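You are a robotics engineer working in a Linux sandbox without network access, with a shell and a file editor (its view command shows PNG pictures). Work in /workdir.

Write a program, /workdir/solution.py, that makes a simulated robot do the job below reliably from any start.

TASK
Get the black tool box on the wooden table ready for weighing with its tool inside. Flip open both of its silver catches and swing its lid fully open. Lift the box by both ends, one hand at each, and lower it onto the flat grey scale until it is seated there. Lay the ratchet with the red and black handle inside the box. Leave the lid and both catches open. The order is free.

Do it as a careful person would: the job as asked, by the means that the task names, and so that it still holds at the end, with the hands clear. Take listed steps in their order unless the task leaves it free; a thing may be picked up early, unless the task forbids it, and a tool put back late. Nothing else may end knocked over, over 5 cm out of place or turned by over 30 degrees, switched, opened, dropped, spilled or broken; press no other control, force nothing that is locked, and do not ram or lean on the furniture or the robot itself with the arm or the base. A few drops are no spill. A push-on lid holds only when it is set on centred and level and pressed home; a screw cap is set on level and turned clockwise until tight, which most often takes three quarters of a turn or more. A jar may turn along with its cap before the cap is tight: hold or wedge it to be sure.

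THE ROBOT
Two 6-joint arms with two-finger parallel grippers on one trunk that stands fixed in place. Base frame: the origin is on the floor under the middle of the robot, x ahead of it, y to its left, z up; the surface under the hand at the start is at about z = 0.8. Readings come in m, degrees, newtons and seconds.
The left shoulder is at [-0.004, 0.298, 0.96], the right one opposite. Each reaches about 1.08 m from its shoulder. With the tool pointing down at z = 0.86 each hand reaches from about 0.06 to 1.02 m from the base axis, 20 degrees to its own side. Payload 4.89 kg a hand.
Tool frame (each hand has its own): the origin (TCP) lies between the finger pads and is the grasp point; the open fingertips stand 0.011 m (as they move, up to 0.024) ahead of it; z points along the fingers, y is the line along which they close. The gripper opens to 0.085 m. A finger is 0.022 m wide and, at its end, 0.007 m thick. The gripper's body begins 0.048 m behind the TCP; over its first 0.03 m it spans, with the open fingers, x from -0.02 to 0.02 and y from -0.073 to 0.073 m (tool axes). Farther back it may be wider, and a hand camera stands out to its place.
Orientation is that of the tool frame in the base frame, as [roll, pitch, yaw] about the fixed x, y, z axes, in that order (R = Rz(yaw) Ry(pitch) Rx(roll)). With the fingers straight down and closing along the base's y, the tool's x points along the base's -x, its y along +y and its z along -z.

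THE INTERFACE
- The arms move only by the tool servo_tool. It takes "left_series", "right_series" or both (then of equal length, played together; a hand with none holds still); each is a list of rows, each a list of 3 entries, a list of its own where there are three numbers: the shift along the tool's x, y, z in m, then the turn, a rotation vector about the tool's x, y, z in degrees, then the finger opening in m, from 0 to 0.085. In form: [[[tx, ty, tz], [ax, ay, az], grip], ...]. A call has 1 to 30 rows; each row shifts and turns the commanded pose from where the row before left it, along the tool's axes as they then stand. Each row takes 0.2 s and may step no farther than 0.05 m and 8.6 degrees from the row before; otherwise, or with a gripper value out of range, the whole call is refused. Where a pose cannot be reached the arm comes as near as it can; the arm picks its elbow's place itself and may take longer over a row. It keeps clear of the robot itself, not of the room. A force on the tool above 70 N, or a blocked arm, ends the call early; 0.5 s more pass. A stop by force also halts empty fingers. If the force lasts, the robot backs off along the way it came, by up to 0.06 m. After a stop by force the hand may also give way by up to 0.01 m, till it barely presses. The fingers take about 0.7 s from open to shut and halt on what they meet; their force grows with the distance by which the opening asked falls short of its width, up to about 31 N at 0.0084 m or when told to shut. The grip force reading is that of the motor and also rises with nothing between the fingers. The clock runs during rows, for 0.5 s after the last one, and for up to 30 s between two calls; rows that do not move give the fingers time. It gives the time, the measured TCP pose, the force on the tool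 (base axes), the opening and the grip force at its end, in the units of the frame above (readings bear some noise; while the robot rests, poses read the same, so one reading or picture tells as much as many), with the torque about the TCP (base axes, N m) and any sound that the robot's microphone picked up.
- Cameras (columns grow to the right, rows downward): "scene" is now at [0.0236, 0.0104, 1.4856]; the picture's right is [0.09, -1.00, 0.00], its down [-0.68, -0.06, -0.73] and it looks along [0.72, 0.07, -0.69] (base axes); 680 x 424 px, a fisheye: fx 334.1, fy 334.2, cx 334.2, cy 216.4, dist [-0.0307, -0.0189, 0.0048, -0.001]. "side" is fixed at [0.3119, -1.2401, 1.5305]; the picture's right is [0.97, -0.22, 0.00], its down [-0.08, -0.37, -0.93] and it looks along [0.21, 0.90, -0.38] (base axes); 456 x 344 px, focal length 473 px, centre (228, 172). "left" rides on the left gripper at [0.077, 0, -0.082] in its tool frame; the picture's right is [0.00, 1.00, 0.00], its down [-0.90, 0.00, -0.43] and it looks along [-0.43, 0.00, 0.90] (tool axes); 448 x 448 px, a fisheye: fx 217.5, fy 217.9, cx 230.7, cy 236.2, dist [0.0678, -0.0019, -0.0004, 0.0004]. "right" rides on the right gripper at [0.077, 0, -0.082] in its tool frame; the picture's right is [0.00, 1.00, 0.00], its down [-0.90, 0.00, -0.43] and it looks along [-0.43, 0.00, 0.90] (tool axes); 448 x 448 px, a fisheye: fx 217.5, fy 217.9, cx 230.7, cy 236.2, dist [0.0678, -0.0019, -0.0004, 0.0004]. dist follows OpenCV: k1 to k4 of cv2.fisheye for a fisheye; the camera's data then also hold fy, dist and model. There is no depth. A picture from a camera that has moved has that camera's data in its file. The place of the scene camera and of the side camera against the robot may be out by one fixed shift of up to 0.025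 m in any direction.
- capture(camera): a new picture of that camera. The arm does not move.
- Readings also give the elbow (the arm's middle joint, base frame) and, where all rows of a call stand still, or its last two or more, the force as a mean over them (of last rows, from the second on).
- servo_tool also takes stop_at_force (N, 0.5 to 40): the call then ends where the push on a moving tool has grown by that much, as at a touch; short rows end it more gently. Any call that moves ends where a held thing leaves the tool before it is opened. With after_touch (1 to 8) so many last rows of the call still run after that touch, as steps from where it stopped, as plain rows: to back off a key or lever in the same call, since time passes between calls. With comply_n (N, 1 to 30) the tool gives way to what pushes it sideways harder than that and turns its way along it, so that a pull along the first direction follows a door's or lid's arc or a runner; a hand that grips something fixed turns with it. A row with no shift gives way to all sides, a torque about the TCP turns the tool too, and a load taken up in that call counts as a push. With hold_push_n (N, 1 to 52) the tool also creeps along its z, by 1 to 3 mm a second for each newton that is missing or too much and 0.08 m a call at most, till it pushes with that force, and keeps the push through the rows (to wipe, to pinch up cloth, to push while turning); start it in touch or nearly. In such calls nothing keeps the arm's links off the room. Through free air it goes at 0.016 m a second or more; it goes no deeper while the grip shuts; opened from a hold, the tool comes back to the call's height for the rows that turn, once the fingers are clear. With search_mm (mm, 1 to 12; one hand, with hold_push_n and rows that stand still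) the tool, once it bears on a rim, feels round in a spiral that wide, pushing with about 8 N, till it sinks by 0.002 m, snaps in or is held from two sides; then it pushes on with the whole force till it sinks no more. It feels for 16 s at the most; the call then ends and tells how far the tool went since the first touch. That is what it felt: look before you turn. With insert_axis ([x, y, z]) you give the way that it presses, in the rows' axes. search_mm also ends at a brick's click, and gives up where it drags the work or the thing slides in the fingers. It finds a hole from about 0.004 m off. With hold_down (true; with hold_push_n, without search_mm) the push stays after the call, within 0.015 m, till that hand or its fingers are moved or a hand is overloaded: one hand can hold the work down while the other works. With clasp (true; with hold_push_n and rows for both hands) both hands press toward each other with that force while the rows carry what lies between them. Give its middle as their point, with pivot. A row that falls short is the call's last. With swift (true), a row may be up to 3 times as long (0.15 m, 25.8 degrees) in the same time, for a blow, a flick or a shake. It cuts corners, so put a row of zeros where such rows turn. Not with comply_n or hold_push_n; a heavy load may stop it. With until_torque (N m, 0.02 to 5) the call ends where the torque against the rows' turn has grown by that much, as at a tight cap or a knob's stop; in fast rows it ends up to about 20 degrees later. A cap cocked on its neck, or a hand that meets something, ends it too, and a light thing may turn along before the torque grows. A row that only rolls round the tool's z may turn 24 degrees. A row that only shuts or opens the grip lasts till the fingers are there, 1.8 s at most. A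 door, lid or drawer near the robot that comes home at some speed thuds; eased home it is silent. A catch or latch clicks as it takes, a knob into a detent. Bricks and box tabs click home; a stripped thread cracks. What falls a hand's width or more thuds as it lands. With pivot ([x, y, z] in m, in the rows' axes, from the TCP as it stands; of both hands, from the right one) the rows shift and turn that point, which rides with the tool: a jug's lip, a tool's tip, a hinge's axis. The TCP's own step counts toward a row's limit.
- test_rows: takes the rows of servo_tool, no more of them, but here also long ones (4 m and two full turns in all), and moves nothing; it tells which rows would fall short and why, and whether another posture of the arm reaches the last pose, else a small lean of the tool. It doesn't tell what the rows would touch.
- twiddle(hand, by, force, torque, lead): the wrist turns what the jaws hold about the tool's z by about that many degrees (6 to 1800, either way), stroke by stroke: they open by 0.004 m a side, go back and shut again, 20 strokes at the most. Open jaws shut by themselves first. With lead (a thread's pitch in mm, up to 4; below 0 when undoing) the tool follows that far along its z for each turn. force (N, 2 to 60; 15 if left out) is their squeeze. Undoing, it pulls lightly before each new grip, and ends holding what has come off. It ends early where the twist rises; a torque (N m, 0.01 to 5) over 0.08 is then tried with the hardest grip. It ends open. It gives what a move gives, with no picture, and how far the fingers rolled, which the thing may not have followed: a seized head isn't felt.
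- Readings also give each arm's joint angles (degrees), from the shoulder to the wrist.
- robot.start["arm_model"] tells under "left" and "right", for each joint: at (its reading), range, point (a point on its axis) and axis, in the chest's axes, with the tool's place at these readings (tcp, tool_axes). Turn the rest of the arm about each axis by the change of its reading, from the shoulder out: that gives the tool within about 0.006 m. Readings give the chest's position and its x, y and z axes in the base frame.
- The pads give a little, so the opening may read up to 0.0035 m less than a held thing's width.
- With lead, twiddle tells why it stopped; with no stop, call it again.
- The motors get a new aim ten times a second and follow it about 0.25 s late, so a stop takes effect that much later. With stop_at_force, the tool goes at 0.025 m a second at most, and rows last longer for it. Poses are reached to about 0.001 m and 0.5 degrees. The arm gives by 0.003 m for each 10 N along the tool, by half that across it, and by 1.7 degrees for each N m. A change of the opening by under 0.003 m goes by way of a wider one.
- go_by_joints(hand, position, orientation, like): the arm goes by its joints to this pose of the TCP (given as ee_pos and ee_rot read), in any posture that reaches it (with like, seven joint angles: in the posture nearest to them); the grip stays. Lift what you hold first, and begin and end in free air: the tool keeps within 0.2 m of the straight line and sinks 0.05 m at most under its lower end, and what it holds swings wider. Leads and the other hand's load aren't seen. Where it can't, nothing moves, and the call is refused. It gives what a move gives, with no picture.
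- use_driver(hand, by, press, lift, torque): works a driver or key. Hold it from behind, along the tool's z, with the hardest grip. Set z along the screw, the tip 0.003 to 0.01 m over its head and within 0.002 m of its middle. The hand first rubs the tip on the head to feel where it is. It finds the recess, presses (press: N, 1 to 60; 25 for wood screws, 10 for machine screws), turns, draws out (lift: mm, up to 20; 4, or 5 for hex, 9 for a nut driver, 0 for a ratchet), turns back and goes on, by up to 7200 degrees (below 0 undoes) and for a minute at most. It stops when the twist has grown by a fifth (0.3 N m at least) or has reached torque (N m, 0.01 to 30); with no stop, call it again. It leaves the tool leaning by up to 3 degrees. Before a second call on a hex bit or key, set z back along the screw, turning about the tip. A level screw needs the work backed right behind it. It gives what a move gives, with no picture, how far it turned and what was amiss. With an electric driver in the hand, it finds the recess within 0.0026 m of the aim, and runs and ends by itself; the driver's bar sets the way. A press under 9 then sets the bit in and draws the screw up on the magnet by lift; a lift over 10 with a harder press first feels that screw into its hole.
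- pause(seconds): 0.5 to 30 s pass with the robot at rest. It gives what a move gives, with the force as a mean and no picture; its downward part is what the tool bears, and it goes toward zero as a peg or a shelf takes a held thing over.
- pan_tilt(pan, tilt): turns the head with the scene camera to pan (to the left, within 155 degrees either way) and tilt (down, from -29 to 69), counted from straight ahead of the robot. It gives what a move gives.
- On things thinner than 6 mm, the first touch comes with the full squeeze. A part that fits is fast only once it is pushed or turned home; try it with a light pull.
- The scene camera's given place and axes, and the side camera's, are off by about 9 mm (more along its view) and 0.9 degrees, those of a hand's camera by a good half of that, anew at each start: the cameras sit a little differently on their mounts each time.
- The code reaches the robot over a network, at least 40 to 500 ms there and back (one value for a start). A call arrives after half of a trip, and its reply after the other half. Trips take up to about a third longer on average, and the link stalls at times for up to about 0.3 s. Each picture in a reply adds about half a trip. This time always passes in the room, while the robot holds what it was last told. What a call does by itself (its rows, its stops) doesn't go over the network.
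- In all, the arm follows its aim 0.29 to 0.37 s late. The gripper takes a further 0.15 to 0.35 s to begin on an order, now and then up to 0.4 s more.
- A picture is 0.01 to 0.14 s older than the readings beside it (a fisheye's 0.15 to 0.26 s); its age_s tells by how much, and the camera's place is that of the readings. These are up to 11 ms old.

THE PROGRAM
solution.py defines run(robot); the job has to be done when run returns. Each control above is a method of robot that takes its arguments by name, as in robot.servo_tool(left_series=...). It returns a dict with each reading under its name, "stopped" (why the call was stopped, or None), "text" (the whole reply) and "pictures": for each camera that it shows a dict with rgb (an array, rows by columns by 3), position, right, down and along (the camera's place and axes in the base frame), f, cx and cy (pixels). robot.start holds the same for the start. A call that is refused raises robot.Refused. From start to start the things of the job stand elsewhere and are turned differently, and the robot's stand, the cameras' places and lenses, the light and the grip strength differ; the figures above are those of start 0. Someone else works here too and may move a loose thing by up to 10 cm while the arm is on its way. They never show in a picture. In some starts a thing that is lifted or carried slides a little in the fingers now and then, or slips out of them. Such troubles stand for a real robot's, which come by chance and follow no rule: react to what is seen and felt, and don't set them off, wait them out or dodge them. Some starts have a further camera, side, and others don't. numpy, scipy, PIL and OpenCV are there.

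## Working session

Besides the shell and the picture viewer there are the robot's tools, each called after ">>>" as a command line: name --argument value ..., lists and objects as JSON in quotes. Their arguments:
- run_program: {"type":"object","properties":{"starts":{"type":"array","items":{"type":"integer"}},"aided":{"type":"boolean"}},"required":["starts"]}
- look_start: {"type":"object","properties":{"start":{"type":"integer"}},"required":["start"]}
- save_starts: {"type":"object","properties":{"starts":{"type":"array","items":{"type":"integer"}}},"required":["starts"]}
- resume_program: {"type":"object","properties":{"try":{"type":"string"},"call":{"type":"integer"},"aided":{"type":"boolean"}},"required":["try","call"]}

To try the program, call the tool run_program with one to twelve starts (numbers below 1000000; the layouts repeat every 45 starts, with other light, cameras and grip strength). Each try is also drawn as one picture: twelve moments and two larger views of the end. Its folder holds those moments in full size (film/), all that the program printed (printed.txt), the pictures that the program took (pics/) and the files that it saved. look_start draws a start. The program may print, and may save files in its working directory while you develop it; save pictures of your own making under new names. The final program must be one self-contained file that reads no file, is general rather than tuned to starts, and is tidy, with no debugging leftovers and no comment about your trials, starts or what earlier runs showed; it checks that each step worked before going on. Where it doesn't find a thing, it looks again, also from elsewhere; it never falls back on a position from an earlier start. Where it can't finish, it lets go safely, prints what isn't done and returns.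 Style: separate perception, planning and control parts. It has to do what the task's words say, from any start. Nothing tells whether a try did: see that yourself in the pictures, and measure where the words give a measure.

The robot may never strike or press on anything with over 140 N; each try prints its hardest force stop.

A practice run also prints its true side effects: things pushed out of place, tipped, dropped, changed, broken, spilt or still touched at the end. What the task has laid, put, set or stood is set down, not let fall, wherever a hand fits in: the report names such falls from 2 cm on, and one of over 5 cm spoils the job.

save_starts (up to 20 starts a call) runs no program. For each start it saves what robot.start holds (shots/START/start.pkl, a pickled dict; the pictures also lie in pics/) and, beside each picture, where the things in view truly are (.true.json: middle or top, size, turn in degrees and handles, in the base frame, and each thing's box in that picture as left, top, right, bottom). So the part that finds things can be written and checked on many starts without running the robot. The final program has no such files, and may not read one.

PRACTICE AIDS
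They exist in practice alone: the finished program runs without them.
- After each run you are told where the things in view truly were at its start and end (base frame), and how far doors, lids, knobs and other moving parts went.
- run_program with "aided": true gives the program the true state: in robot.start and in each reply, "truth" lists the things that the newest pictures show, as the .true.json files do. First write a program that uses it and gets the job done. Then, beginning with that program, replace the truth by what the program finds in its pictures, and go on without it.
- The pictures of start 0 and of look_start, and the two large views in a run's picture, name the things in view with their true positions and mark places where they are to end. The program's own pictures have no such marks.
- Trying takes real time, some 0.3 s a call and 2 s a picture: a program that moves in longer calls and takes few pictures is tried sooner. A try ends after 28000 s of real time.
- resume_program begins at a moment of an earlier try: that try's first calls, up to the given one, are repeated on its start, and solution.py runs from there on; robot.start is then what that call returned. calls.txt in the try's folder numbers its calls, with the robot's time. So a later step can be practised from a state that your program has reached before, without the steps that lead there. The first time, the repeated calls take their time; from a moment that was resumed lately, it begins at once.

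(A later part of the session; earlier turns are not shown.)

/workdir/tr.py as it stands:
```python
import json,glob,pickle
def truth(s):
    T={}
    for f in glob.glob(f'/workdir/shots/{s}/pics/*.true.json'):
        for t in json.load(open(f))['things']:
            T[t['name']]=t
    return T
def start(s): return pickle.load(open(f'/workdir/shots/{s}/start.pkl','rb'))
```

View /workdir/pics/m0.png

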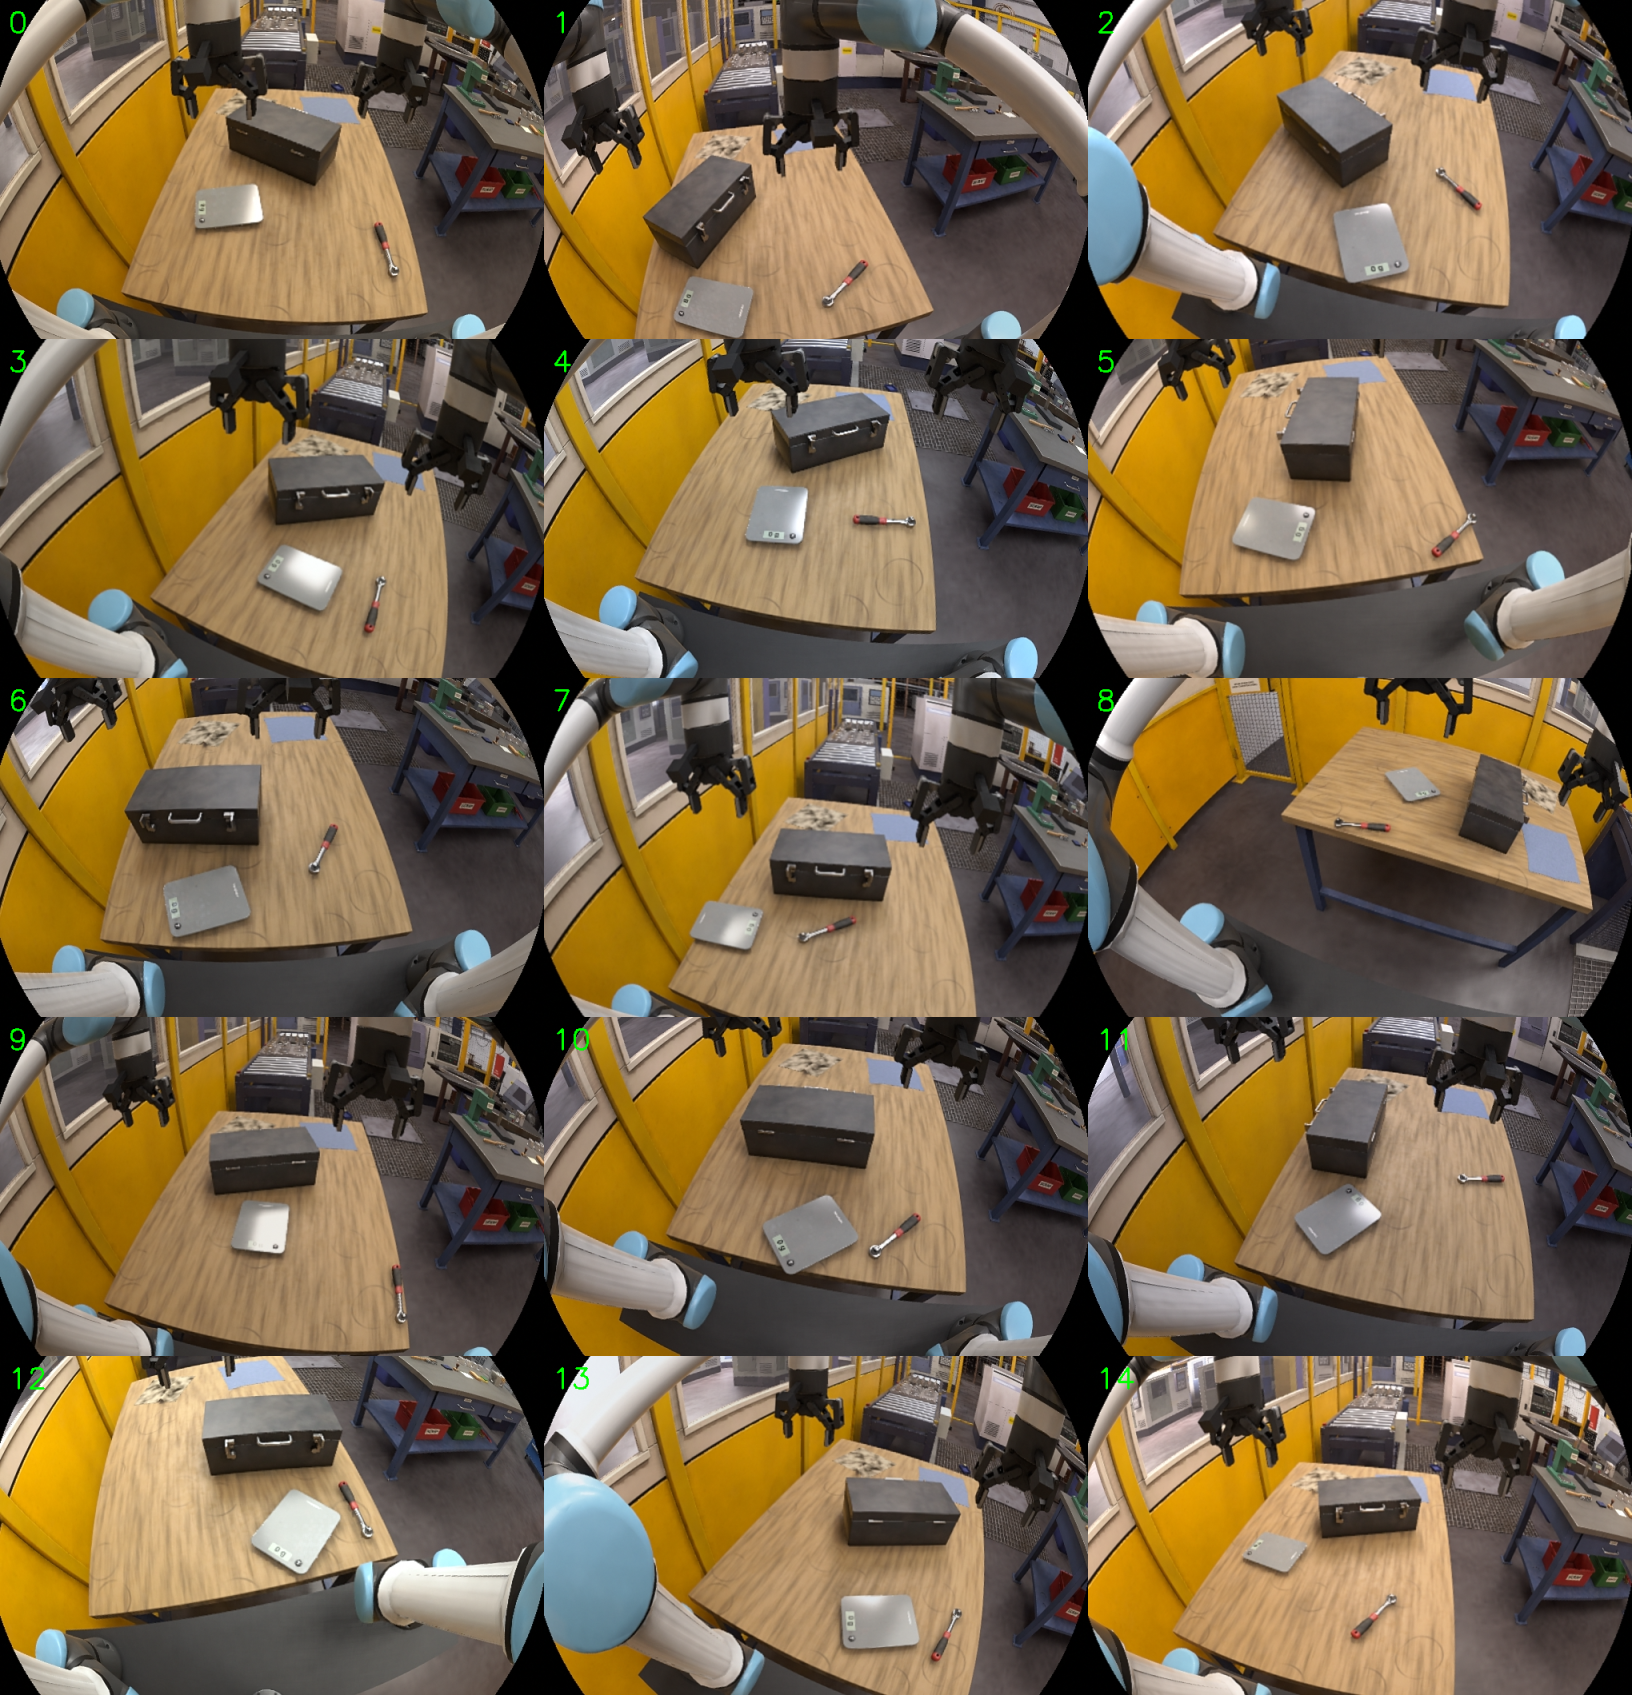

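View /workdir/pics/m1.png

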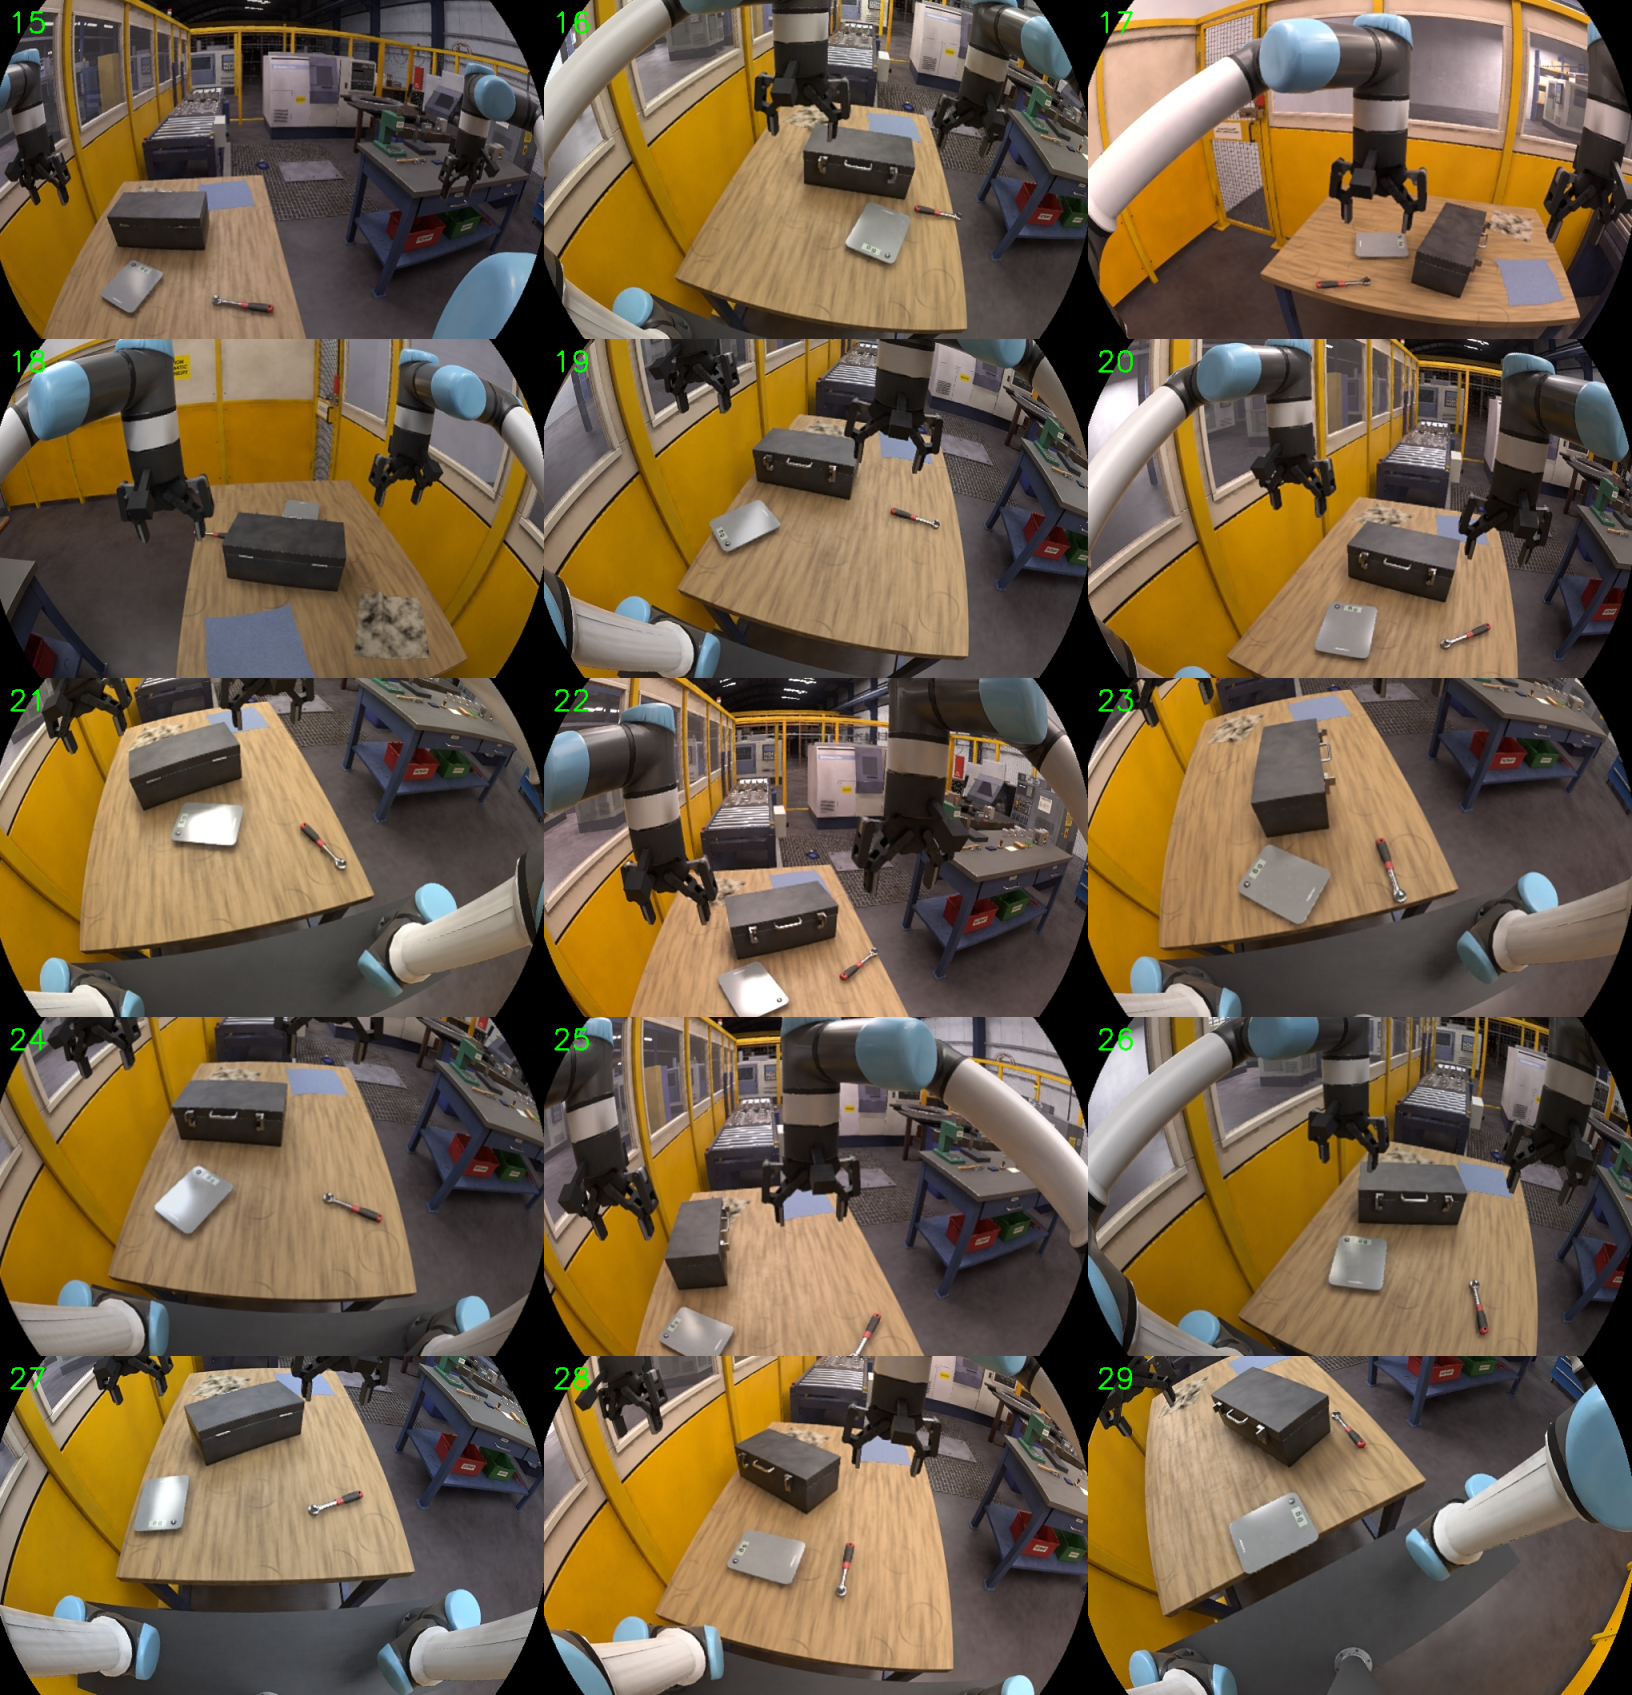

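View /workdir/pics/m2.png

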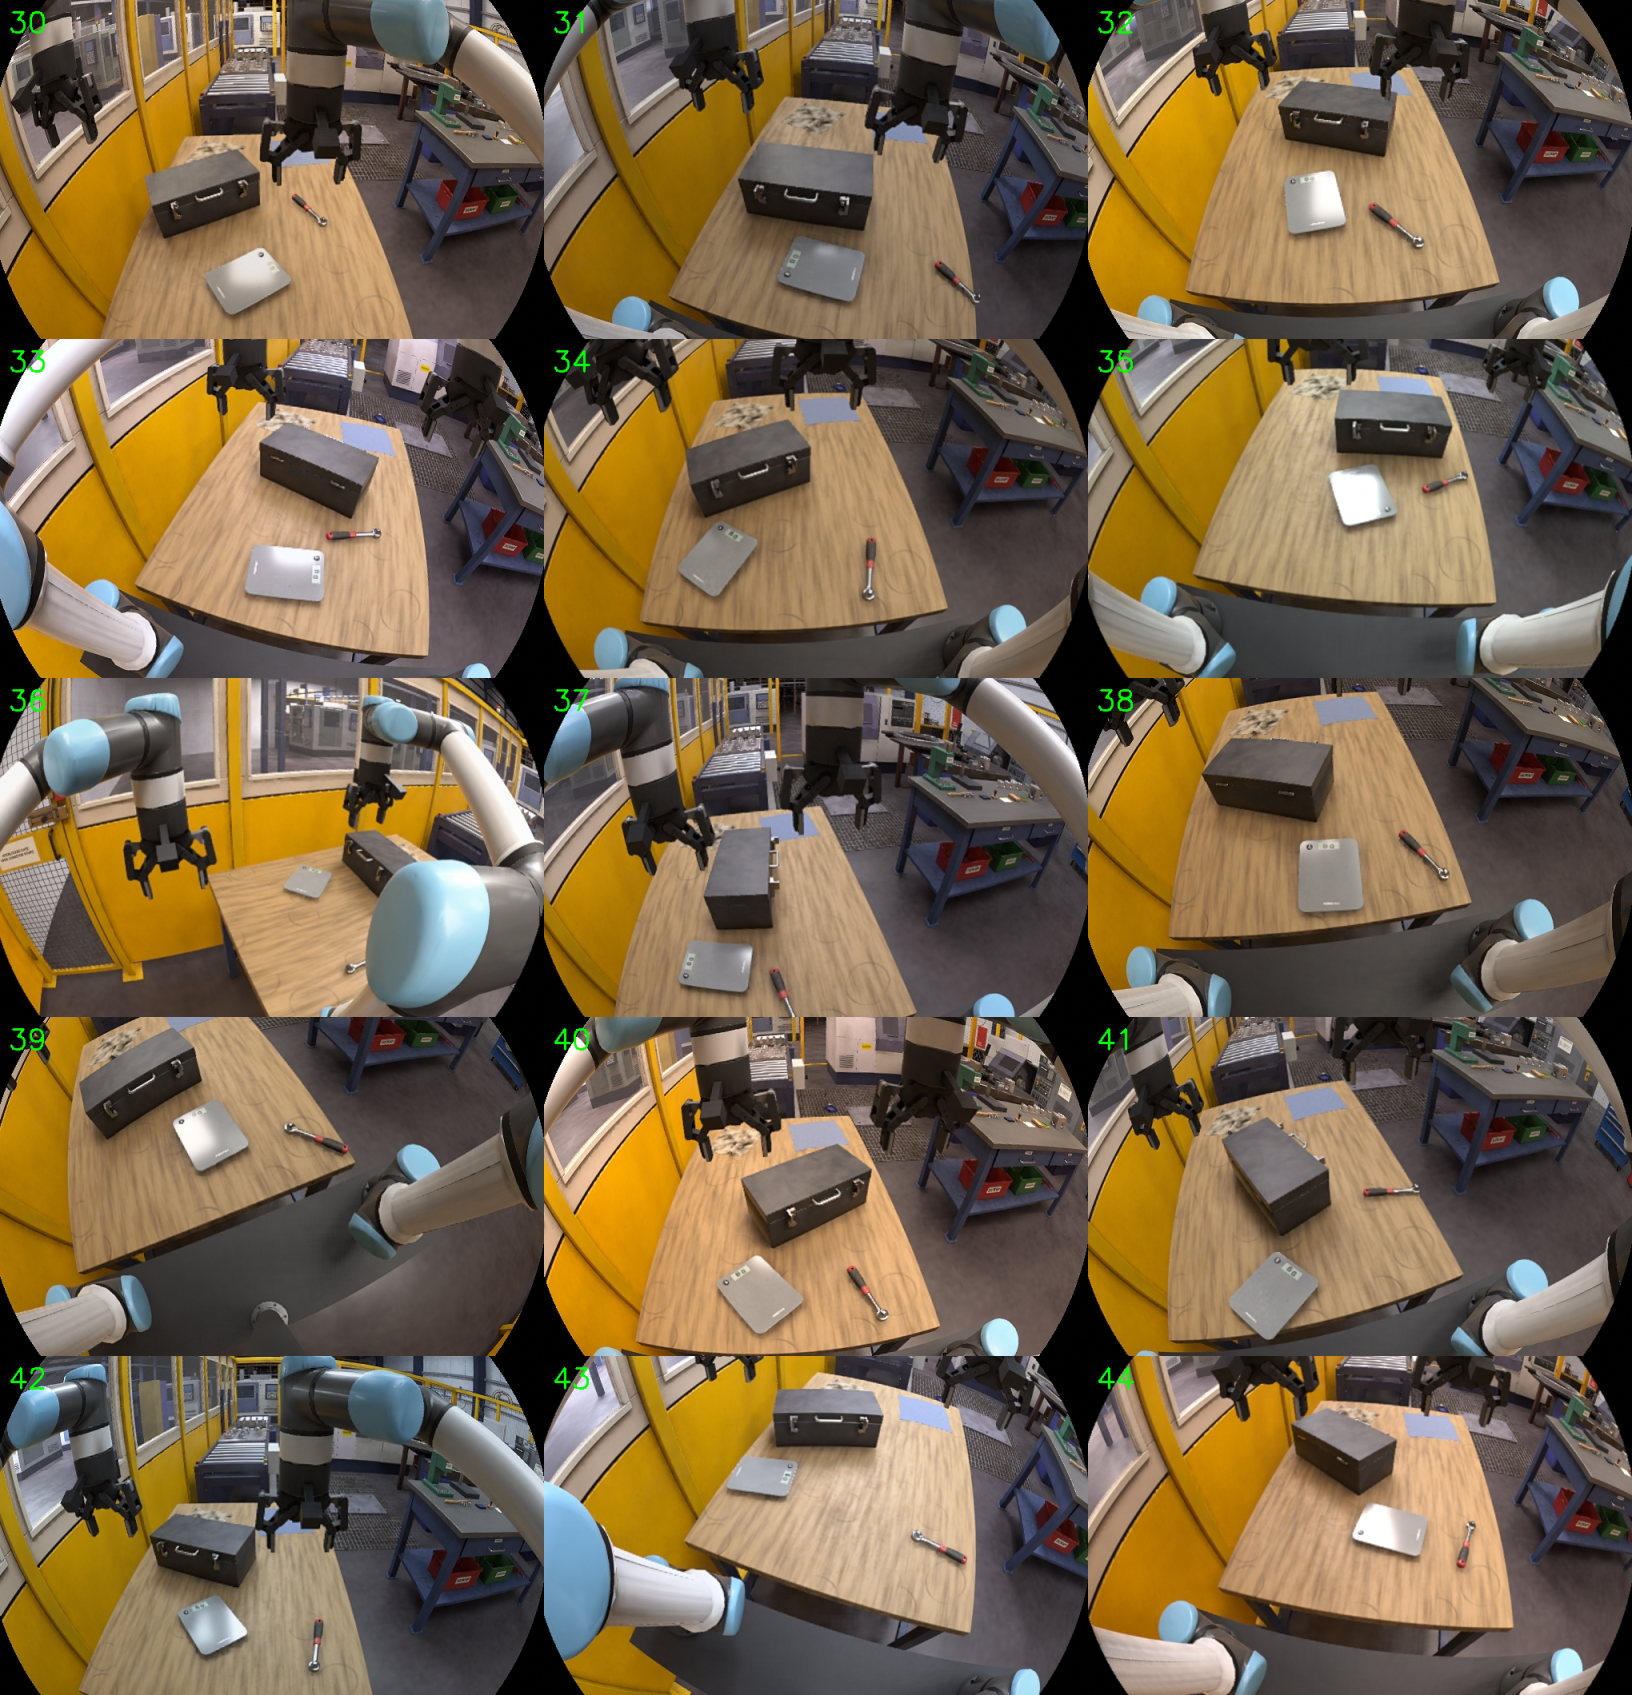

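```bash
cd /workdir; python3 -c "
from tr import *
import numpy as np
for s in (6,16,27,31):
    T=truth(s)
    for k,v in T.items(): print(s,v)
# parts in box frame
for n,keys in (('left tool box catch',('centre','handles','pivot')),('right tool box catch',('centre','handles','pivot')),('tool box lid',('centre','handles','pivot'))):
  for key in keys:
    A=[]
    for s in range(45):
        T=truth(s); b=T['tool box']; 
        if n not in T: continue
        a=np.radians(b['yaw']); R=np.array([[np.cos(a),-np.sin(a),0],[np.sin(a),np.cos(a),0],[0,0,1]])
        p=np.array(T[n][key]).reshape(3)
        A.append(R.T@(p-np.array(b['centre'][:2]+[0.8])))
    print(n,key,np.mean(A,0).round(4),np.std(A,0).round(4))
"

```

```text
6 {'name': 'left tool box catch', 'centre': [0.529, 0.35, 0.918], 'handles': [[0.516, 0.357, 0.934]], 'moves': 'turns', 'axis': [-1.0, 0.07, 0.0], 'pivot': [0.537, 0.341, 0.891], 'now': 0.0, 'shut_open': [0.0, 80.0], 'box': [249, 229, 264, 246]}
6 {'name': 'right tool box catch', 'centre': [0.51, 0.094, 0.918], 'handles': [[0.497, 0.089, 0.934]], 'moves': 'turns', 'axis': [1.0, -0.07, 0.0], 'pivot': [0.52, 0.102, 0.891], 'now': 0.0, 'shut_open': [0.0, 80.0], 'box': [145, 221, 163, 239]}
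6 {'name': 'tool box lid', 'centre': [0.626, 0.214, 0.952], 'handles': [[0.502, 0.223, 0.941]], 'moves': 'turns', 'axis': [0.07, 1.0, 0.0], 'pivot': [0.732, 0.207, 0.921], 'now': -0.0, 'shut_open': [0.0, 105.0], 'box': [120, 227, 288, 313]}
6 {'name': 'tool box', 'centre': [0.63, 0.214, 0.86], 'size': [0.2, 0.4, 0.12], 'yaw': -4.0, 'tilt': 0, 'foot_top_z': [0.8, 0.92], 'box': [129, 216, 284, 243]}
6 {'name': 'parts scale', 'centre': [0.33, 0.174, 0.809], 'size': [0.17, 0.22, 0.018], 'yaw': -163.0, 'tilt': 0, 'foot_top_z': [0.8, 0.818], 'box': [138, 106, 237, 191]}
6 {'name': 'ratchet', 'centre': [0.493, -0.175, 0.816], 'size': [0.199, 0.034, 0.032], 'yaw': 150.0, 'tilt': 0, 'foot_top_z': [0.8, 0.832], 'handles': [[0.539, -0.201, 0.812]], 'box': [77, 182, 99, 237]}
16 {'name': 'left tool box catch', 'centre': [0.756, 0.13, 0.918], 'handles': [[0.743, 0.136, 0.934]], 'moves': 'turns', 'axis': [-1.0, 0.03, 0.0], 'pivot': [0.764, 0.122, 0.891], 'now': 0.0, 'shut_open': [0.0, 80.0], 'box': [233, 302, 243, 322]}
16 {'name': 'right tool box catch', 'centre': [0.749, -0.126, 0.918], 'handles': [[0.736, -0.132, 0.934]], 'moves': 'turns', 'axis': [1.0, -0.03, 0.0], 'pivot': [0.758, -0.118, 0.891], 'now': 0.0, 'shut_open': [0.0, 80.0], 'box': [149, 299, 162, 318]}
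16 {'name': 'tool box lid', 'centre': [0.859, -0.001, 0.952], 'handles': [[0.735, 0.002, 0.941]], 'moves': 'turns', 'axis': [0.03, 1.0, 0.0], 'pivot': [0.965, -0.004, 0.921], 'now': -0.0, 'shut_open': [0.0, 105.0], 'box': [133, 306, 266, 364]}
16 {'name': 'tool box', 'centre': [0.863, -0.001, 0.86], 'size': [0.2, 0.4, 0.12], 'yaw': -2.0, 'tilt': 0, 'foot_top_z': [0.8, 0.92], 'box': [152, 285, 263, 315]}
16 {'name': 'parts scale', 'centre': [0.581, -0.102, 0.809], 'size': [0.17, 0.22, 0.018], 'yaw': -108.0, 'tilt': 0, 'foot_top_z': [0.8, 0.818], 'box': [132, 200, 196, 277]}
16 {'name': 'ratchet', 'centre': [0.701, -0.329, 0.816], 'size': [0.199, 0.034, 0.032], 'yaw': -95.0, 'tilt': 0, 'foot_top_z': [0.799, 0.833], 'handles': [[0.706, -0.276, 0.812]], 'box': [81, 263, 132, 280]}
16 {'name': 'parts scale tare button', 'centre': [0.482, -0.128, 0.819], 'handles': [[0.482, -0.128, 0.821]], 'moves': 'slides', 'axis': [0.0, 0.0, -1.0], 'now': -0.0, 'shut_open': [0.0, 0.002]}
27 {'name': 'left tool box catch', 'centre': [1.01, 0.002, 0.918], 'handles': [[1.024, 0.002, 0.934]], 'moves': 'turns', 'axis': [0.9, 0.44, 0.0], 'pivot': [0.999, 0.005, 0.891], 'now': 0.0, 'shut_open': [0.0, 80.0]}
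27 {'name': 'right tool box catch', 'centre': [0.897, 0.232, 0.918], 'handles': [[0.906, 0.243, 0.934]], 'moves': 'turns', 'axis': [-0.9, -0.44, 0.0], 'pivot': [0.893, 0.221, 0.891], 'now': 0.0, 'shut_open': [0.0, 80.0]}
27 {'name': 'tool box lid', 'centre': [0.857, 0.07, 0.952], 'handles': [[0.969, 0.124, 0.941]], 'moves': 'turns', 'axis': [0.44, -0.9, 0.0], 'pivot': [0.762, 0.023, 0.921], 'now': -0.0, 'shut_open': [0.0, 105.0], 'box': [139, 282, 258, 369]}
27 {'name': 'tool box', 'centre': [0.854, 0.068, 0.86], 'size': [0.2, 0.4, 0.12], 'yaw': -154.0, 'tilt': 0, 'foot_top_z': [0.8, 0.92], 'box': [113, 258, 256, 329]}
27 {'name': 'parts scale', 'centre': [0.512, 0.332, 0.809], 'size': [0.17, 0.22, 0.018], 'yaw': -87.0, 'tilt': 0, 'foot_top_z': [0.8, 0.818], 'box': [241, 162, 311, 246]}
27 {'name': 'ratchet', 'centre': [0.497, -0.23, 0.816], 'size': [0.199, 0.034, 0.032], 'yaw': 111.0, 'tilt': 0, 'foot_top_z': [0.8, 0.832], 'handles': [[0.516, -0.28, 0.812]], 'box': [57, 188, 106, 221]}
27 {'name': 'parts scale tare button', 'centre': [0.429, 0.273, 0.819], 'handles': [[0.429, 0.273, 0.821]], 'moves': 'slides', 'axis': [0.0, 0.0, -1.0], 'now': -0.0, 'shut_open': [0.0, 0.002]}
31 {'name': 'left tool box catch', 'centre': [0.564, 0.299, 0.918], 'handles': [[0.551, 0.305, 0.934]], 'moves': 'turns', 'axis': [-1.0, -0.01, 0.0], 'pivot': [0.573, 0.291, 0.891], 'now': 0.0, 'shut_open': [0.0, 80.0], 'box': [237, 235, 249, 252]}
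31 {'name': 'right tool box catch', 'centre': [0.566, 0.043, 0.918], 'handles': [[0.553, 0.037, 0.934]], 'moves': 'turns', 'axis': [1.0, 0.01, 0.0], 'pivot': [0.575, 0.051, 0.891], 'now': 0.0, 'shut_open': [0.0, 80.0], 'box': [134, 235, 154, 252]}
31 {'name': 'tool box lid', 'centre': [0.672, 0.172, 0.952], 'handles': [[0.548, 0.171, 0.941]], 'moves': 'turns', 'axis': [-0.01, 1.0, 0.0], 'pivot': [0.778, 0.173, 0.921], 'now': -0.0, 'shut_open': [0.0, 105.0], 'box': [112, 238, 276, 317]}
31 {'name': 'tool box', 'centre': [0.676, 0.172, 0.86], 'size': [0.2, 0.4, 0.12], 'yaw': 0.0, 'tilt': 0, 'foot_top_z': [0.8, 0.92], 'box': [120, 228, 272, 248]}
31 {'name': 'parts scale', 'centre': [0.416, 0.079, 0.809], 'size': [0.17, 0.22, 0.018], 'yaw': 173.0, 'tilt': 0, 'foot_top_z': [0.8, 0.818], 'box': [119, 138, 204, 210]}
31 {'name': 'ratchet', 'centre': [0.409, -0.338, 0.816], 'size': [0.199, 0.034, 0.032], 'yaw': -133.0, 'tilt': 1, 'foot_top_z': [0.799, 0.833], 'handles': [[0.445, -0.299, 0.812]], 'box': [21, 155, 71, 208]}
left tool box catch centre [-0.1109  0.1284  0.118 ] [0.0008 0.0007 0.    ]
left tool box catch handles [-0.124  0.134  0.134] [0.0007 0.0008 0.    ]
left tool box catch pivot [-0.1021  0.12    0.091 ] [0.0007 0.0006 0.    ]
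right tool box catch centre [-0.1107 -0.1285  0.118 ] [0.0008 0.0006 0.    ]
right tool box catch handles [-0.1239 -0.1341  0.134 ] [0.0008 0.0008 0.    ]
right tool box catch pivot [-0.102 -0.12   0.091] [0.0008 0.0007 0.    ]
tool box lid centre [-3.90e-03 -1.00e-04  1.52e-01] [0.0003 0.0003 0.    ]
tool box lid handles [-0.128 -0.     0.141] [0.0003 0.0009 0.    ]
tool box lid pivot [ 1.02e-01 -1.00e-04  1.21e-01] [0.0003 0.0006 0.    ]
```

```bash
cd /workdir; cat > solution.py <<'E'
import numpy as np, pickle, time
from scipy.spatial.transform import Rotation as Rot
def R_of(rpy): return Rot.from_euler('xyz',rpy,degrees=True).as_matrix()
def pose(r,h): return np.array(r[h+'_ee_pos']),R_of(r[h+'_ee_rot'])
def frame(z,x):
    z=np.array(z,float); z/=np.linalg.norm(z); x=np.array(x,float); x-=z*(x@z); x/=np.linalg.norm(x)
    return np.column_stack([x,np.cross(z,x),z])
def rows(p0,R0,p1,R1,g,ds=0.04,da=8):
    rv=Rot.from_matrix(R0.T@R1).as_rotvec()
    n=max(1,int(np.ceil(max(np.linalg.norm(p1-p0)/ds,np.degrees(np.linalg.norm(rv))/da))))
    out=[];R=R0
    for i in range(n):
        out.append([(R.T@(p1-p0)/n).tolist(),np.degrees(rv/n).tolist(),g]); R=R@Rot.from_rotvec(rv/n).as_matrix()
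    return out
def run(robot):
    st={'r':robot.start}
    T={t['name']:t for t in (robot.start['truth'] if isinstance(robot.start['truth'],list) else robot.start['truth']['things'])}
    def go(h,p,R,g=0.085):
        p0,R0=pose(st['r'],h)
        rs=rows(p0,R0,np.array(p),R,g)
        for i in range(0,len(rs),30):
            t=time.time()
            st['r']=robot.servo_tool(**{h+'_series':rs[i:i+30]})
            print('dt',time.time()-t,list(st['r']['pictures']),st['r']['text'])
    def cap(c):
        t=time.time()
        r=robot.capture(camera=c); print('cap',time.time()-t, r['text'])
    b=T['tool box']; a=np.radians(b['yaw']); Rb=R_of([0,0,b['yaw']]); c=np.array(b['centre'][:2]+[0.8])
    W=lambda v:c+Rb@np.array(v); D=lambda v:Rb@np.array(v,float)
    print(robot.test_rows(left_series=[[[-0.9,0,0.3],[0,0,0],0.08]]))
    go('right',[0.4,-0.35,1.2],frame([0,0,-1],[-1,0,0]))
    go('left',W([-0.17,0.12,0.26]),frame([0,0,-1],D([-1,0,0]))); cap('left')
    go('left',W([-0.13,0.12,0.2]),frame([0,0,-1],D([-1,0,0]))); cap('left')
    go('left',W([-0.17,0.12,0.13]),frame(D([0.5,0,-1]),D([-1,0,0]))); cap('left');cap('scene')
    go('left',W([-0.17,0.0,0.13]),frame(D([0.5,0,-1]),D([-1,0,0]))); cap('left')
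    go('left',W([-0.17,0.0,0.25]),frame(D([0,0,-1]),D([-1,0,0])))
    go('left',W([-0.13,0.1,0.25]),frame(D([0,0,-1]),D([0,1,0]))); cap('left')
    go('left',W([-0.13,0.2,0.25]),frame(D([0,0,-1]),D([0,1,0])))
    go('left',W([-0.15,0.2,0.12]),frame(D([0,-0.5,-1]),D([0,1,0]))); cap('left')
    go('left',W([-0.15,0.2,0.25]),frame(D([0,0,-1]),D([0,1,0])))
    go('left',[0.36,0.174,0.9],frame([0,0,-1],[-1,0,0])); cap('left')
    go('right',[0.52,-0.175,0.9],frame([0,0,-1],[-1,0,0])); cap('right')
    r=robot.pan_tilt(pan=15,tilt=50); print(r['text'],list(r['pictures']))
E
```

```text
(no output)
```

>>> run_program --starts '[6]' --aided true

```text
start 6: the program ran to its end; ended at 34 s after 23 calls; force stops 0; side effects: none; picture: runs/004_start6/film.png
truly, at the start (base frame, m): left tool box catch middle [0.529, 0.35, 0.918], turned to 0.0 degrees (shut 0.0, open 80.0); right tool box catch middle [0.51, 0.094, 0.918], turned to 0.0 degrees (shut 0.0, open 80.0); tool box lid middle [0.626, 0.214, 0.952], turned to -0.0 degrees (shut 0.0, open 105.0); tool box middle [0.63, 0.214, 0.86], turned -4.0 degrees; parts scale middle [0.33, 0.174, 0.809], turned -163.0 degrees; ratchet middle [0.493, -0.175, 0.816], turned 150.0 degrees
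truly, at the end (base frame, m): left tool box catch middle [0.529, 0.35, 0.918], turned to 0.0 degrees (shut 0.0, open 80.0); right tool box catch middle [0.51, 0.094, 0.918], turned to 0.0 degrees (shut 0.0, open 80.0); tool box lid middle [0.626, 0.214, 0.952], turned to -0.0 degrees (shut 0.0, open 105.0); tool box middle [0.63, 0.214, 0.86], turned -4.0 degrees; parts scale middle [0.33, 0.174, 0.809], turned -163.0 degrees; ratchet middle [0.484, -0.12, 0.816], turned 159.0 degrees; parts scale tare button middle [0.252, 0.24, 0.819], slid to -0.0 (shut 0.0, open 0.002)
truly, parts that move: left tool box catch turns from 0 (shut) to 80 (open) degrees: 0 at the start, 0 to 0 on the way, 0 at the end; right tool box catch turns from 0 (shut) to 80 (open) degrees: 0 at the start, 0 to 0 on the way, 0 at the end; tool box lid turns from 0 (shut) to 105 (open) degrees: -0 at the start, -0 to -0 on the way, -0 at the end; parts scale tare button slides from 0 (shut) to 2 (open) mm: -0 at the start, -0 to -0 on the way, -0 at the end
r: 1
dt 1.9459214210510254 [] clock: 28.4
left_ee_pos: [0.3612, 0.1731, 0.9]
left_ee_rot: [-180.0, -0.1, 180.0]
left_contact_force: [0.7, -0.3, -0.1]
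left_wrist_torque: [-0.06, -0.01, -0.02]
left_width: 0.0851
left_gripper_force: 0.2
left_joint angles: [19.2, -5.9, 0.0, 133.7, 127.7, 90.0, 19.2]
left_elbow: [0.016, 0.4266, 1.3814]
right_ee_pos: [0.4007, -0.3516, 1.2007]
right_ee_rot: [179.9, 0.1, -180.0]
right_contact_force: [1.3, -0.2, -0.1]
right_wrist_torque: [-0.02, -0.01, 0.01]
right_width: 0.0854
right_gripper_force: 0.1
right_joint angles: [-11.4, -22.3, 0.0, 99.1, 76.9, 89.9, -11.4]
right_elbow: [-0.0968, -0.3821, 1.3552]
left joints allow a turn about the tool's z of: [190.0, -150.0]
chest position: [0.0, -0.0, 0.9599]
chest axes: [[1.0, 0.0, 0.0], [0.0, 1.0, 0.0], [0.0, 0.0, 1.0]]
head pan, tilt: [-1.5, 53.5]
stops so far: 1
cap 1.4608066082000732 taken
dt 2.4011898040771484 [] clock: 31.9
left_ee_pos: [0.3605, 0.1734, 0.9003]
left_ee_rot: [-179.9, -0.1, 179.9]
left_contact_force: [1.0, -0.7, -0.7]
left_wrist_torque: [0.0, 0.0, 0.01]
left_width: 0.0851
left_gripper_force: 0.1
left_joint angles: [19.1, -6.1, 0.0, 133.8, 127.7, 89.9, 19.0]
left_elbow: [0.0149, 0.4281, 1.3809]
right_ee_pos: [0.5212, -0.1764, 0.9]
right_ee_rot: [-179.9, -0.1, 180.0]
right_contact_force: [-0.1, -0.2, -0.3]
right_wrist_torque: [-0.05, 0.0, 0.01]
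right_width: 0.0854
right_gripper_force: 0.0
right_joint angles: [13.0, 12.1, 0.0, 114.4, 126.5, 90.0, 13.0]
right_elbow: [0.1456, -0.395, 1.3738]
right joints allow a turn about the tool's z of: [160.0, -180.0]
chest position: [0.0, -0.0, 0.9599]
chest axes: [[1.0, 0.0001, 0.0], [-0.0001, 1.0, 0.0], [0.0, 0.0, 1.0]]
head pan, tilt: [-1.5, 53.5]
stops so far: 1
cap 1.5916523933410645 taken
clock: 34.2
left_ee_pos: [0.3605, 0.1733, 0.9004]
left_ee_rot: [-179.9, -0.1, 179.9]
left_contact_force: [-0.5, -0.1, -0.6]
left_wrist_torque: [-0.01, 0.01, 0.0]
left_width: 0.0851
left_gripper_force: 0.0
left_joint angles: [19.1, -6.1, 0.0, 133.8, 127.7, 89.8, 19.0]
left_elbow: [0.0149, 0.4281, 1.3809]
right_ee_pos: [0.5213, -0.1765, 0.9]
right_ee_rot: [179.9, 0.1, -180.0]
right_contact_force: [-0.9, 0.7, 0.1]
right_wrist_torque: [-0.03, -0.01, 0.03]
right_width: 0.0854
right_gripper_force: 0.1
right_joint angles: [12.9, 12.1, 0.0, 114.6, 126.7, 89.9, 12.9]
right_elbow: [0.1464, -0.3902, 1.3752]
chest position: [0.0, -0.0, 0.9599]
chest axes: [[1.0, 0.0, 0.0], [0.0, 1.0, 0.0], [0.0, 0.0, 1.0]]
head pan, tilt: [15.0, 50.0]
stops so far: 1 []
```

```bash
cd /workdir; ls -R runs/004_start6; cat runs/004_start6/calls.txt | cut -c1-200; head -c 1500 runs/004_start6/printed.txt; grep -n -i "stop" runs/004_start6/printed.txt | head -20
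```

```text
runs/004_start6:
calls.txt
film
film.png
pics
printed.txt
solution.py

runs/004_start6/film:
00_0s.png
01_5s.png
02_5s.png
03_11s.png
04_18s.png
05_18s.png
06_23s.png
07_23s.png
08_29s.png
09_34s.png
10_34s.png
11_34s.png

runs/004_start6/pics:
000_left.json
000_left.png
000_right.json
000_right.png
000_scene.json
000_scene.png
000_side.json
000_side.png
005_left.json
005_left.png
007_left.json
007_left.png
009_left.json
009_left.png
010_scene.json
010_scene.png
012_left.json
012_left.png
016_left.json
016_left.png
019_left.json
019_left.png
023_left.json
023_left.png
026_right.json
026_right.png
1 0.2 s test_rows
2 3.0 s servo_tool
3 5.4 s servo_tool
4 5.9 s capture
5 7.5 s servo_tool
6 7.8 s capture
7 9.8 s servo_tool
8 10.2 s capture
9 10.7 s capture
10 12.7 s servo_tool
11 13.0 s capture
12 14.9 s servo_tool
13 18.4 s servo_tool
14 18.7 s capture
15 20.5 s servo_tool
16 22.9 s servo_tool
17 23.4 s capture
18 25.0 s servo_tool
19 28.4 s servo_tool
20 28.8 s capture
21 31.9 s servo_tool
22 32.4 s capture
23 34.2 s pan_tilt
{'stopped': None, 'text': 'left hand would fall short: row 1 (row 1: joint 3 at its end (1 is at the shoulder); short by 0.45 m and 0.0 degrees; no clear posture reaches the last pose from here)', 'left hand would fall short': 'row 1 (row 1: joint 3 at its end (1 is at the shoulder); short by 0.45 m and 0.0 degrees; no clear posture reaches the last pose from here)', 'truth': [{'name': 'left tool box catch', 'centre': [0.529, 0.35, 0.918], 'handles': [[0.516, 0.357, 0.934]], 'moves': 'turns', 'axis': [-1.0, 0.07, 0.0], 'pivot': [0.537, 0.341, 0.891], 'now': 0.0, 'shut_open': [0.0, 80.0]}, {'name': 'right tool box catch', 'centre': [0.51, 0.094, 0.918], 'handles': [[0.497, 0.089, 0.934]], 'moves': 'turns', 'axis': [1.0, -0.07, 0.0], 'pivot':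 [0.52, 0.102, 0.891], 'now': 0.0, 'shut_open': [0.0, 80.0]}, {'name': 'tool box lid', 'centre': [0.626, 0.214, 0.952], 'handles': [[0.502, 0.223, 0.941]], 'moves': 'turns', 'axis': [0.07, 1.0, 0.0], 'pivot': [0.732, 0.207, 0.921], 'now': -0.0, 'shut_open': [0.0, 105.0]}, {'name': 'tool box', 'centre': [0.63, 0.214, 0.86], 'size': [0.2, 0.4, 0.12], 'yaw': -4.0, 'tilt': 0, 'foot_top_z': [0.8, 0.92]}, {'name': 'parts scale', 'centre': [0.33, 0.174, 0.809], 'size': [0.17, 0.22, 0.018], 'yaw': -163.0, 'tilt': 0, 'foot_top_z': [0.8, 0.818]}, {'name': 'ratchet', 'centre': [0.493, -0.175, 0.816], 'size': [0.199, 0.034, 0.032], 'yaw': 150.0, 'tilt': 0, 'foot_top_z': [0.8, 0.832], 'handles': [[0.539, -0.201, 0.812]]}], 'pictures': {}}
dt 1.6764028071:{'stopped': None, 'text': 'left hand would fall short: row 1 (row 1: joint 3 at its end (1 is at the shoulder); short by 0.45 m and 0.0 degrees; no clear posture reaches the last pose from here)', 'left hand would fall short': 'row 1 (row 1: joint 3 at its end (1 is at the shoulder); short by 0.45 m and 0.0 degrees; no clear posture reaches the last pose from here)', 'truth': [{'name': 'left tool box catch', 'centre': [0.529, 0.35, 0.918], 'handles': [[0.516, 0.357, 0.934]], 'moves': 'turns', 'axis': [-1.0, 0.07, 0.0], 'pivot': [0.537, 0.341, 0.891], 'now': 0.0, 'shut_open': [0.0, 80.0]}, {'name': 'right tool box catch', 'centre': [0.51, 0.094, 0.918], 'handles': [[0.497, 0.089, 0.934]], 'moves': 'turns', 'axis': [1.0, -0.07, 0.0], 'pivot': [0.52, 0.102, 0.891], 'now': 0.0, 'shut_open': [0.0, 80.0]}, {'name': 'tool box lid', 'centre': [0.626, 0.214, 0.952], 'handles': [[0.502, 0.223, 0.941]], 'moves': 'turns', 'axis': [0.07, 1.0, 0.0], 'pivot': [0.732, 0.207, 0.921], 'now': -0.0, 'shut_open': [0.0, 105.0]}, {'name': 'tool box', 'centre':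 [0.63, 0.214, 0.86], 'size': [0.2, 0.4, 0.12], 'yaw': -4.0, 'tilt': 0, 'foot_top_z': [0.8, 0.92]}, {'name': 'parts scale', 'centre': [0.33, 0.174, 0.809], 'size': [0.17, 0.22, 0.018], 'yaw': -163.0, 'tilt': 0, 'foot_top_z': [0.8, 0.818]}, {'name': 'ratchet', 'centre': [0.493, -0.175, 0.816], 'size': [0.199, 0.034, 0.032], 'yaw': 150.0, 'tilt': 0, 'foot_top_z': [0.8, 0.832], 'handles': [[0.539, -0.201, 0.812]]}], 'pictures': {}}
198:stops so far: 1
199:stopped in row 4 (left hand): the arm was blocked; the commanded pose is now the measured one
222:stops so far: 1
244:stops so far: 1
267:stops so far: 1
289:stops so far: 1 []
```

```bash
cd /workdir; sed -n 178,200p runs/004_start6/printed.txt; cat > mont.py <<'E'
import sys,cv2,numpy as np,os
def mont(files,out,cols=3,scale=1.0,crop=None):
    ims=[]
    for f in files:
        im=cv2.imread(f)
        if crop: im=im[crop[1]:crop[3],crop[0]:crop[2]]
        im=cv2.resize(im,None,fx=scale,fy=scale,interpolation=cv2.INTER_CUBIC if scale>1 else cv2.INTER_AREA)
        cv2.putText(im,os.path.basename(f)[:-4],(3,16),0,0.5,(0,255,0),1); ims.append(im)
    h=max(i.shape[0] for i in ims); w=max(i.shape[1] for i in ims)
    ims=[np.pad(i,((0,h-i.shape[0]),(0,w-i.shape[1]),(0,0))) for i in ims]
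    while len(ims)%cols: ims.append(np.zeros_like(ims[0]))
    cv2.imwrite(out,np.vstack([np.hstack(ims[i:i+cols]) for i in range(0,len(ims),cols)]))
if __name__=='__main__':
    mont(sys.argv[4:],sys.argv[1],int(sys.argv[2]),float(sys.argv[3]))
E
P=runs/004_start6/pics; python3 mont.py pics/a.png 3 1.3 $P/007_left.png $P/009_left.png $P/012_left.png $P/019_left.png $P/023_left.png $P/026_right.png
```

```text
left_ee_rot: [-179.7, 14.5, 85.8]
left_contact_force: [1.1, 0.1, -0.1]
left_wrist_torque: [0.0, 0.01, -0.02]
left_width: 0.0851
left_gripper_force: 0.1
left_joint angles: [-23.5, -3.8, 0.0, 117.6, 106.7, 77.3, -118.6]
left_elbow: [0.0353, 0.4005, 1.3846]
right_ee_pos: [0.4008, -0.3516, 1.2007]
right_ee_rot: [179.9, 0.1, -180.0]
right_contact_force: [-0.4, 0.1, -0.4]
right_wrist_torque: [-0.01, 0.01, 0.0]
right_width: 0.0854
right_gripper_force: 0.0
right_joint angles: [-11.4, -22.3, 0.0, 99.1, 76.9, 89.9, -11.4]
right_elbow: [-0.0968, -0.3821, 1.3552]
left joints allow a turn about the tool's z of: [50.0, -290.0]
the left forearm leant on something, up to 39 N
chest position: [0.0001, -0.0, 0.9599]
chest axes: [[1.0, 0.0, -0.0001], [0.0, 1.0, 0.0], [0.0001, 0.0, 1.0]]
head pan, tilt: [-1.5, 53.5]
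stops so far: 1
stopped in row 4 (left hand): the arm was blocked; the commanded pose is now the measured one
cap 1.5450260639190674 taken
```

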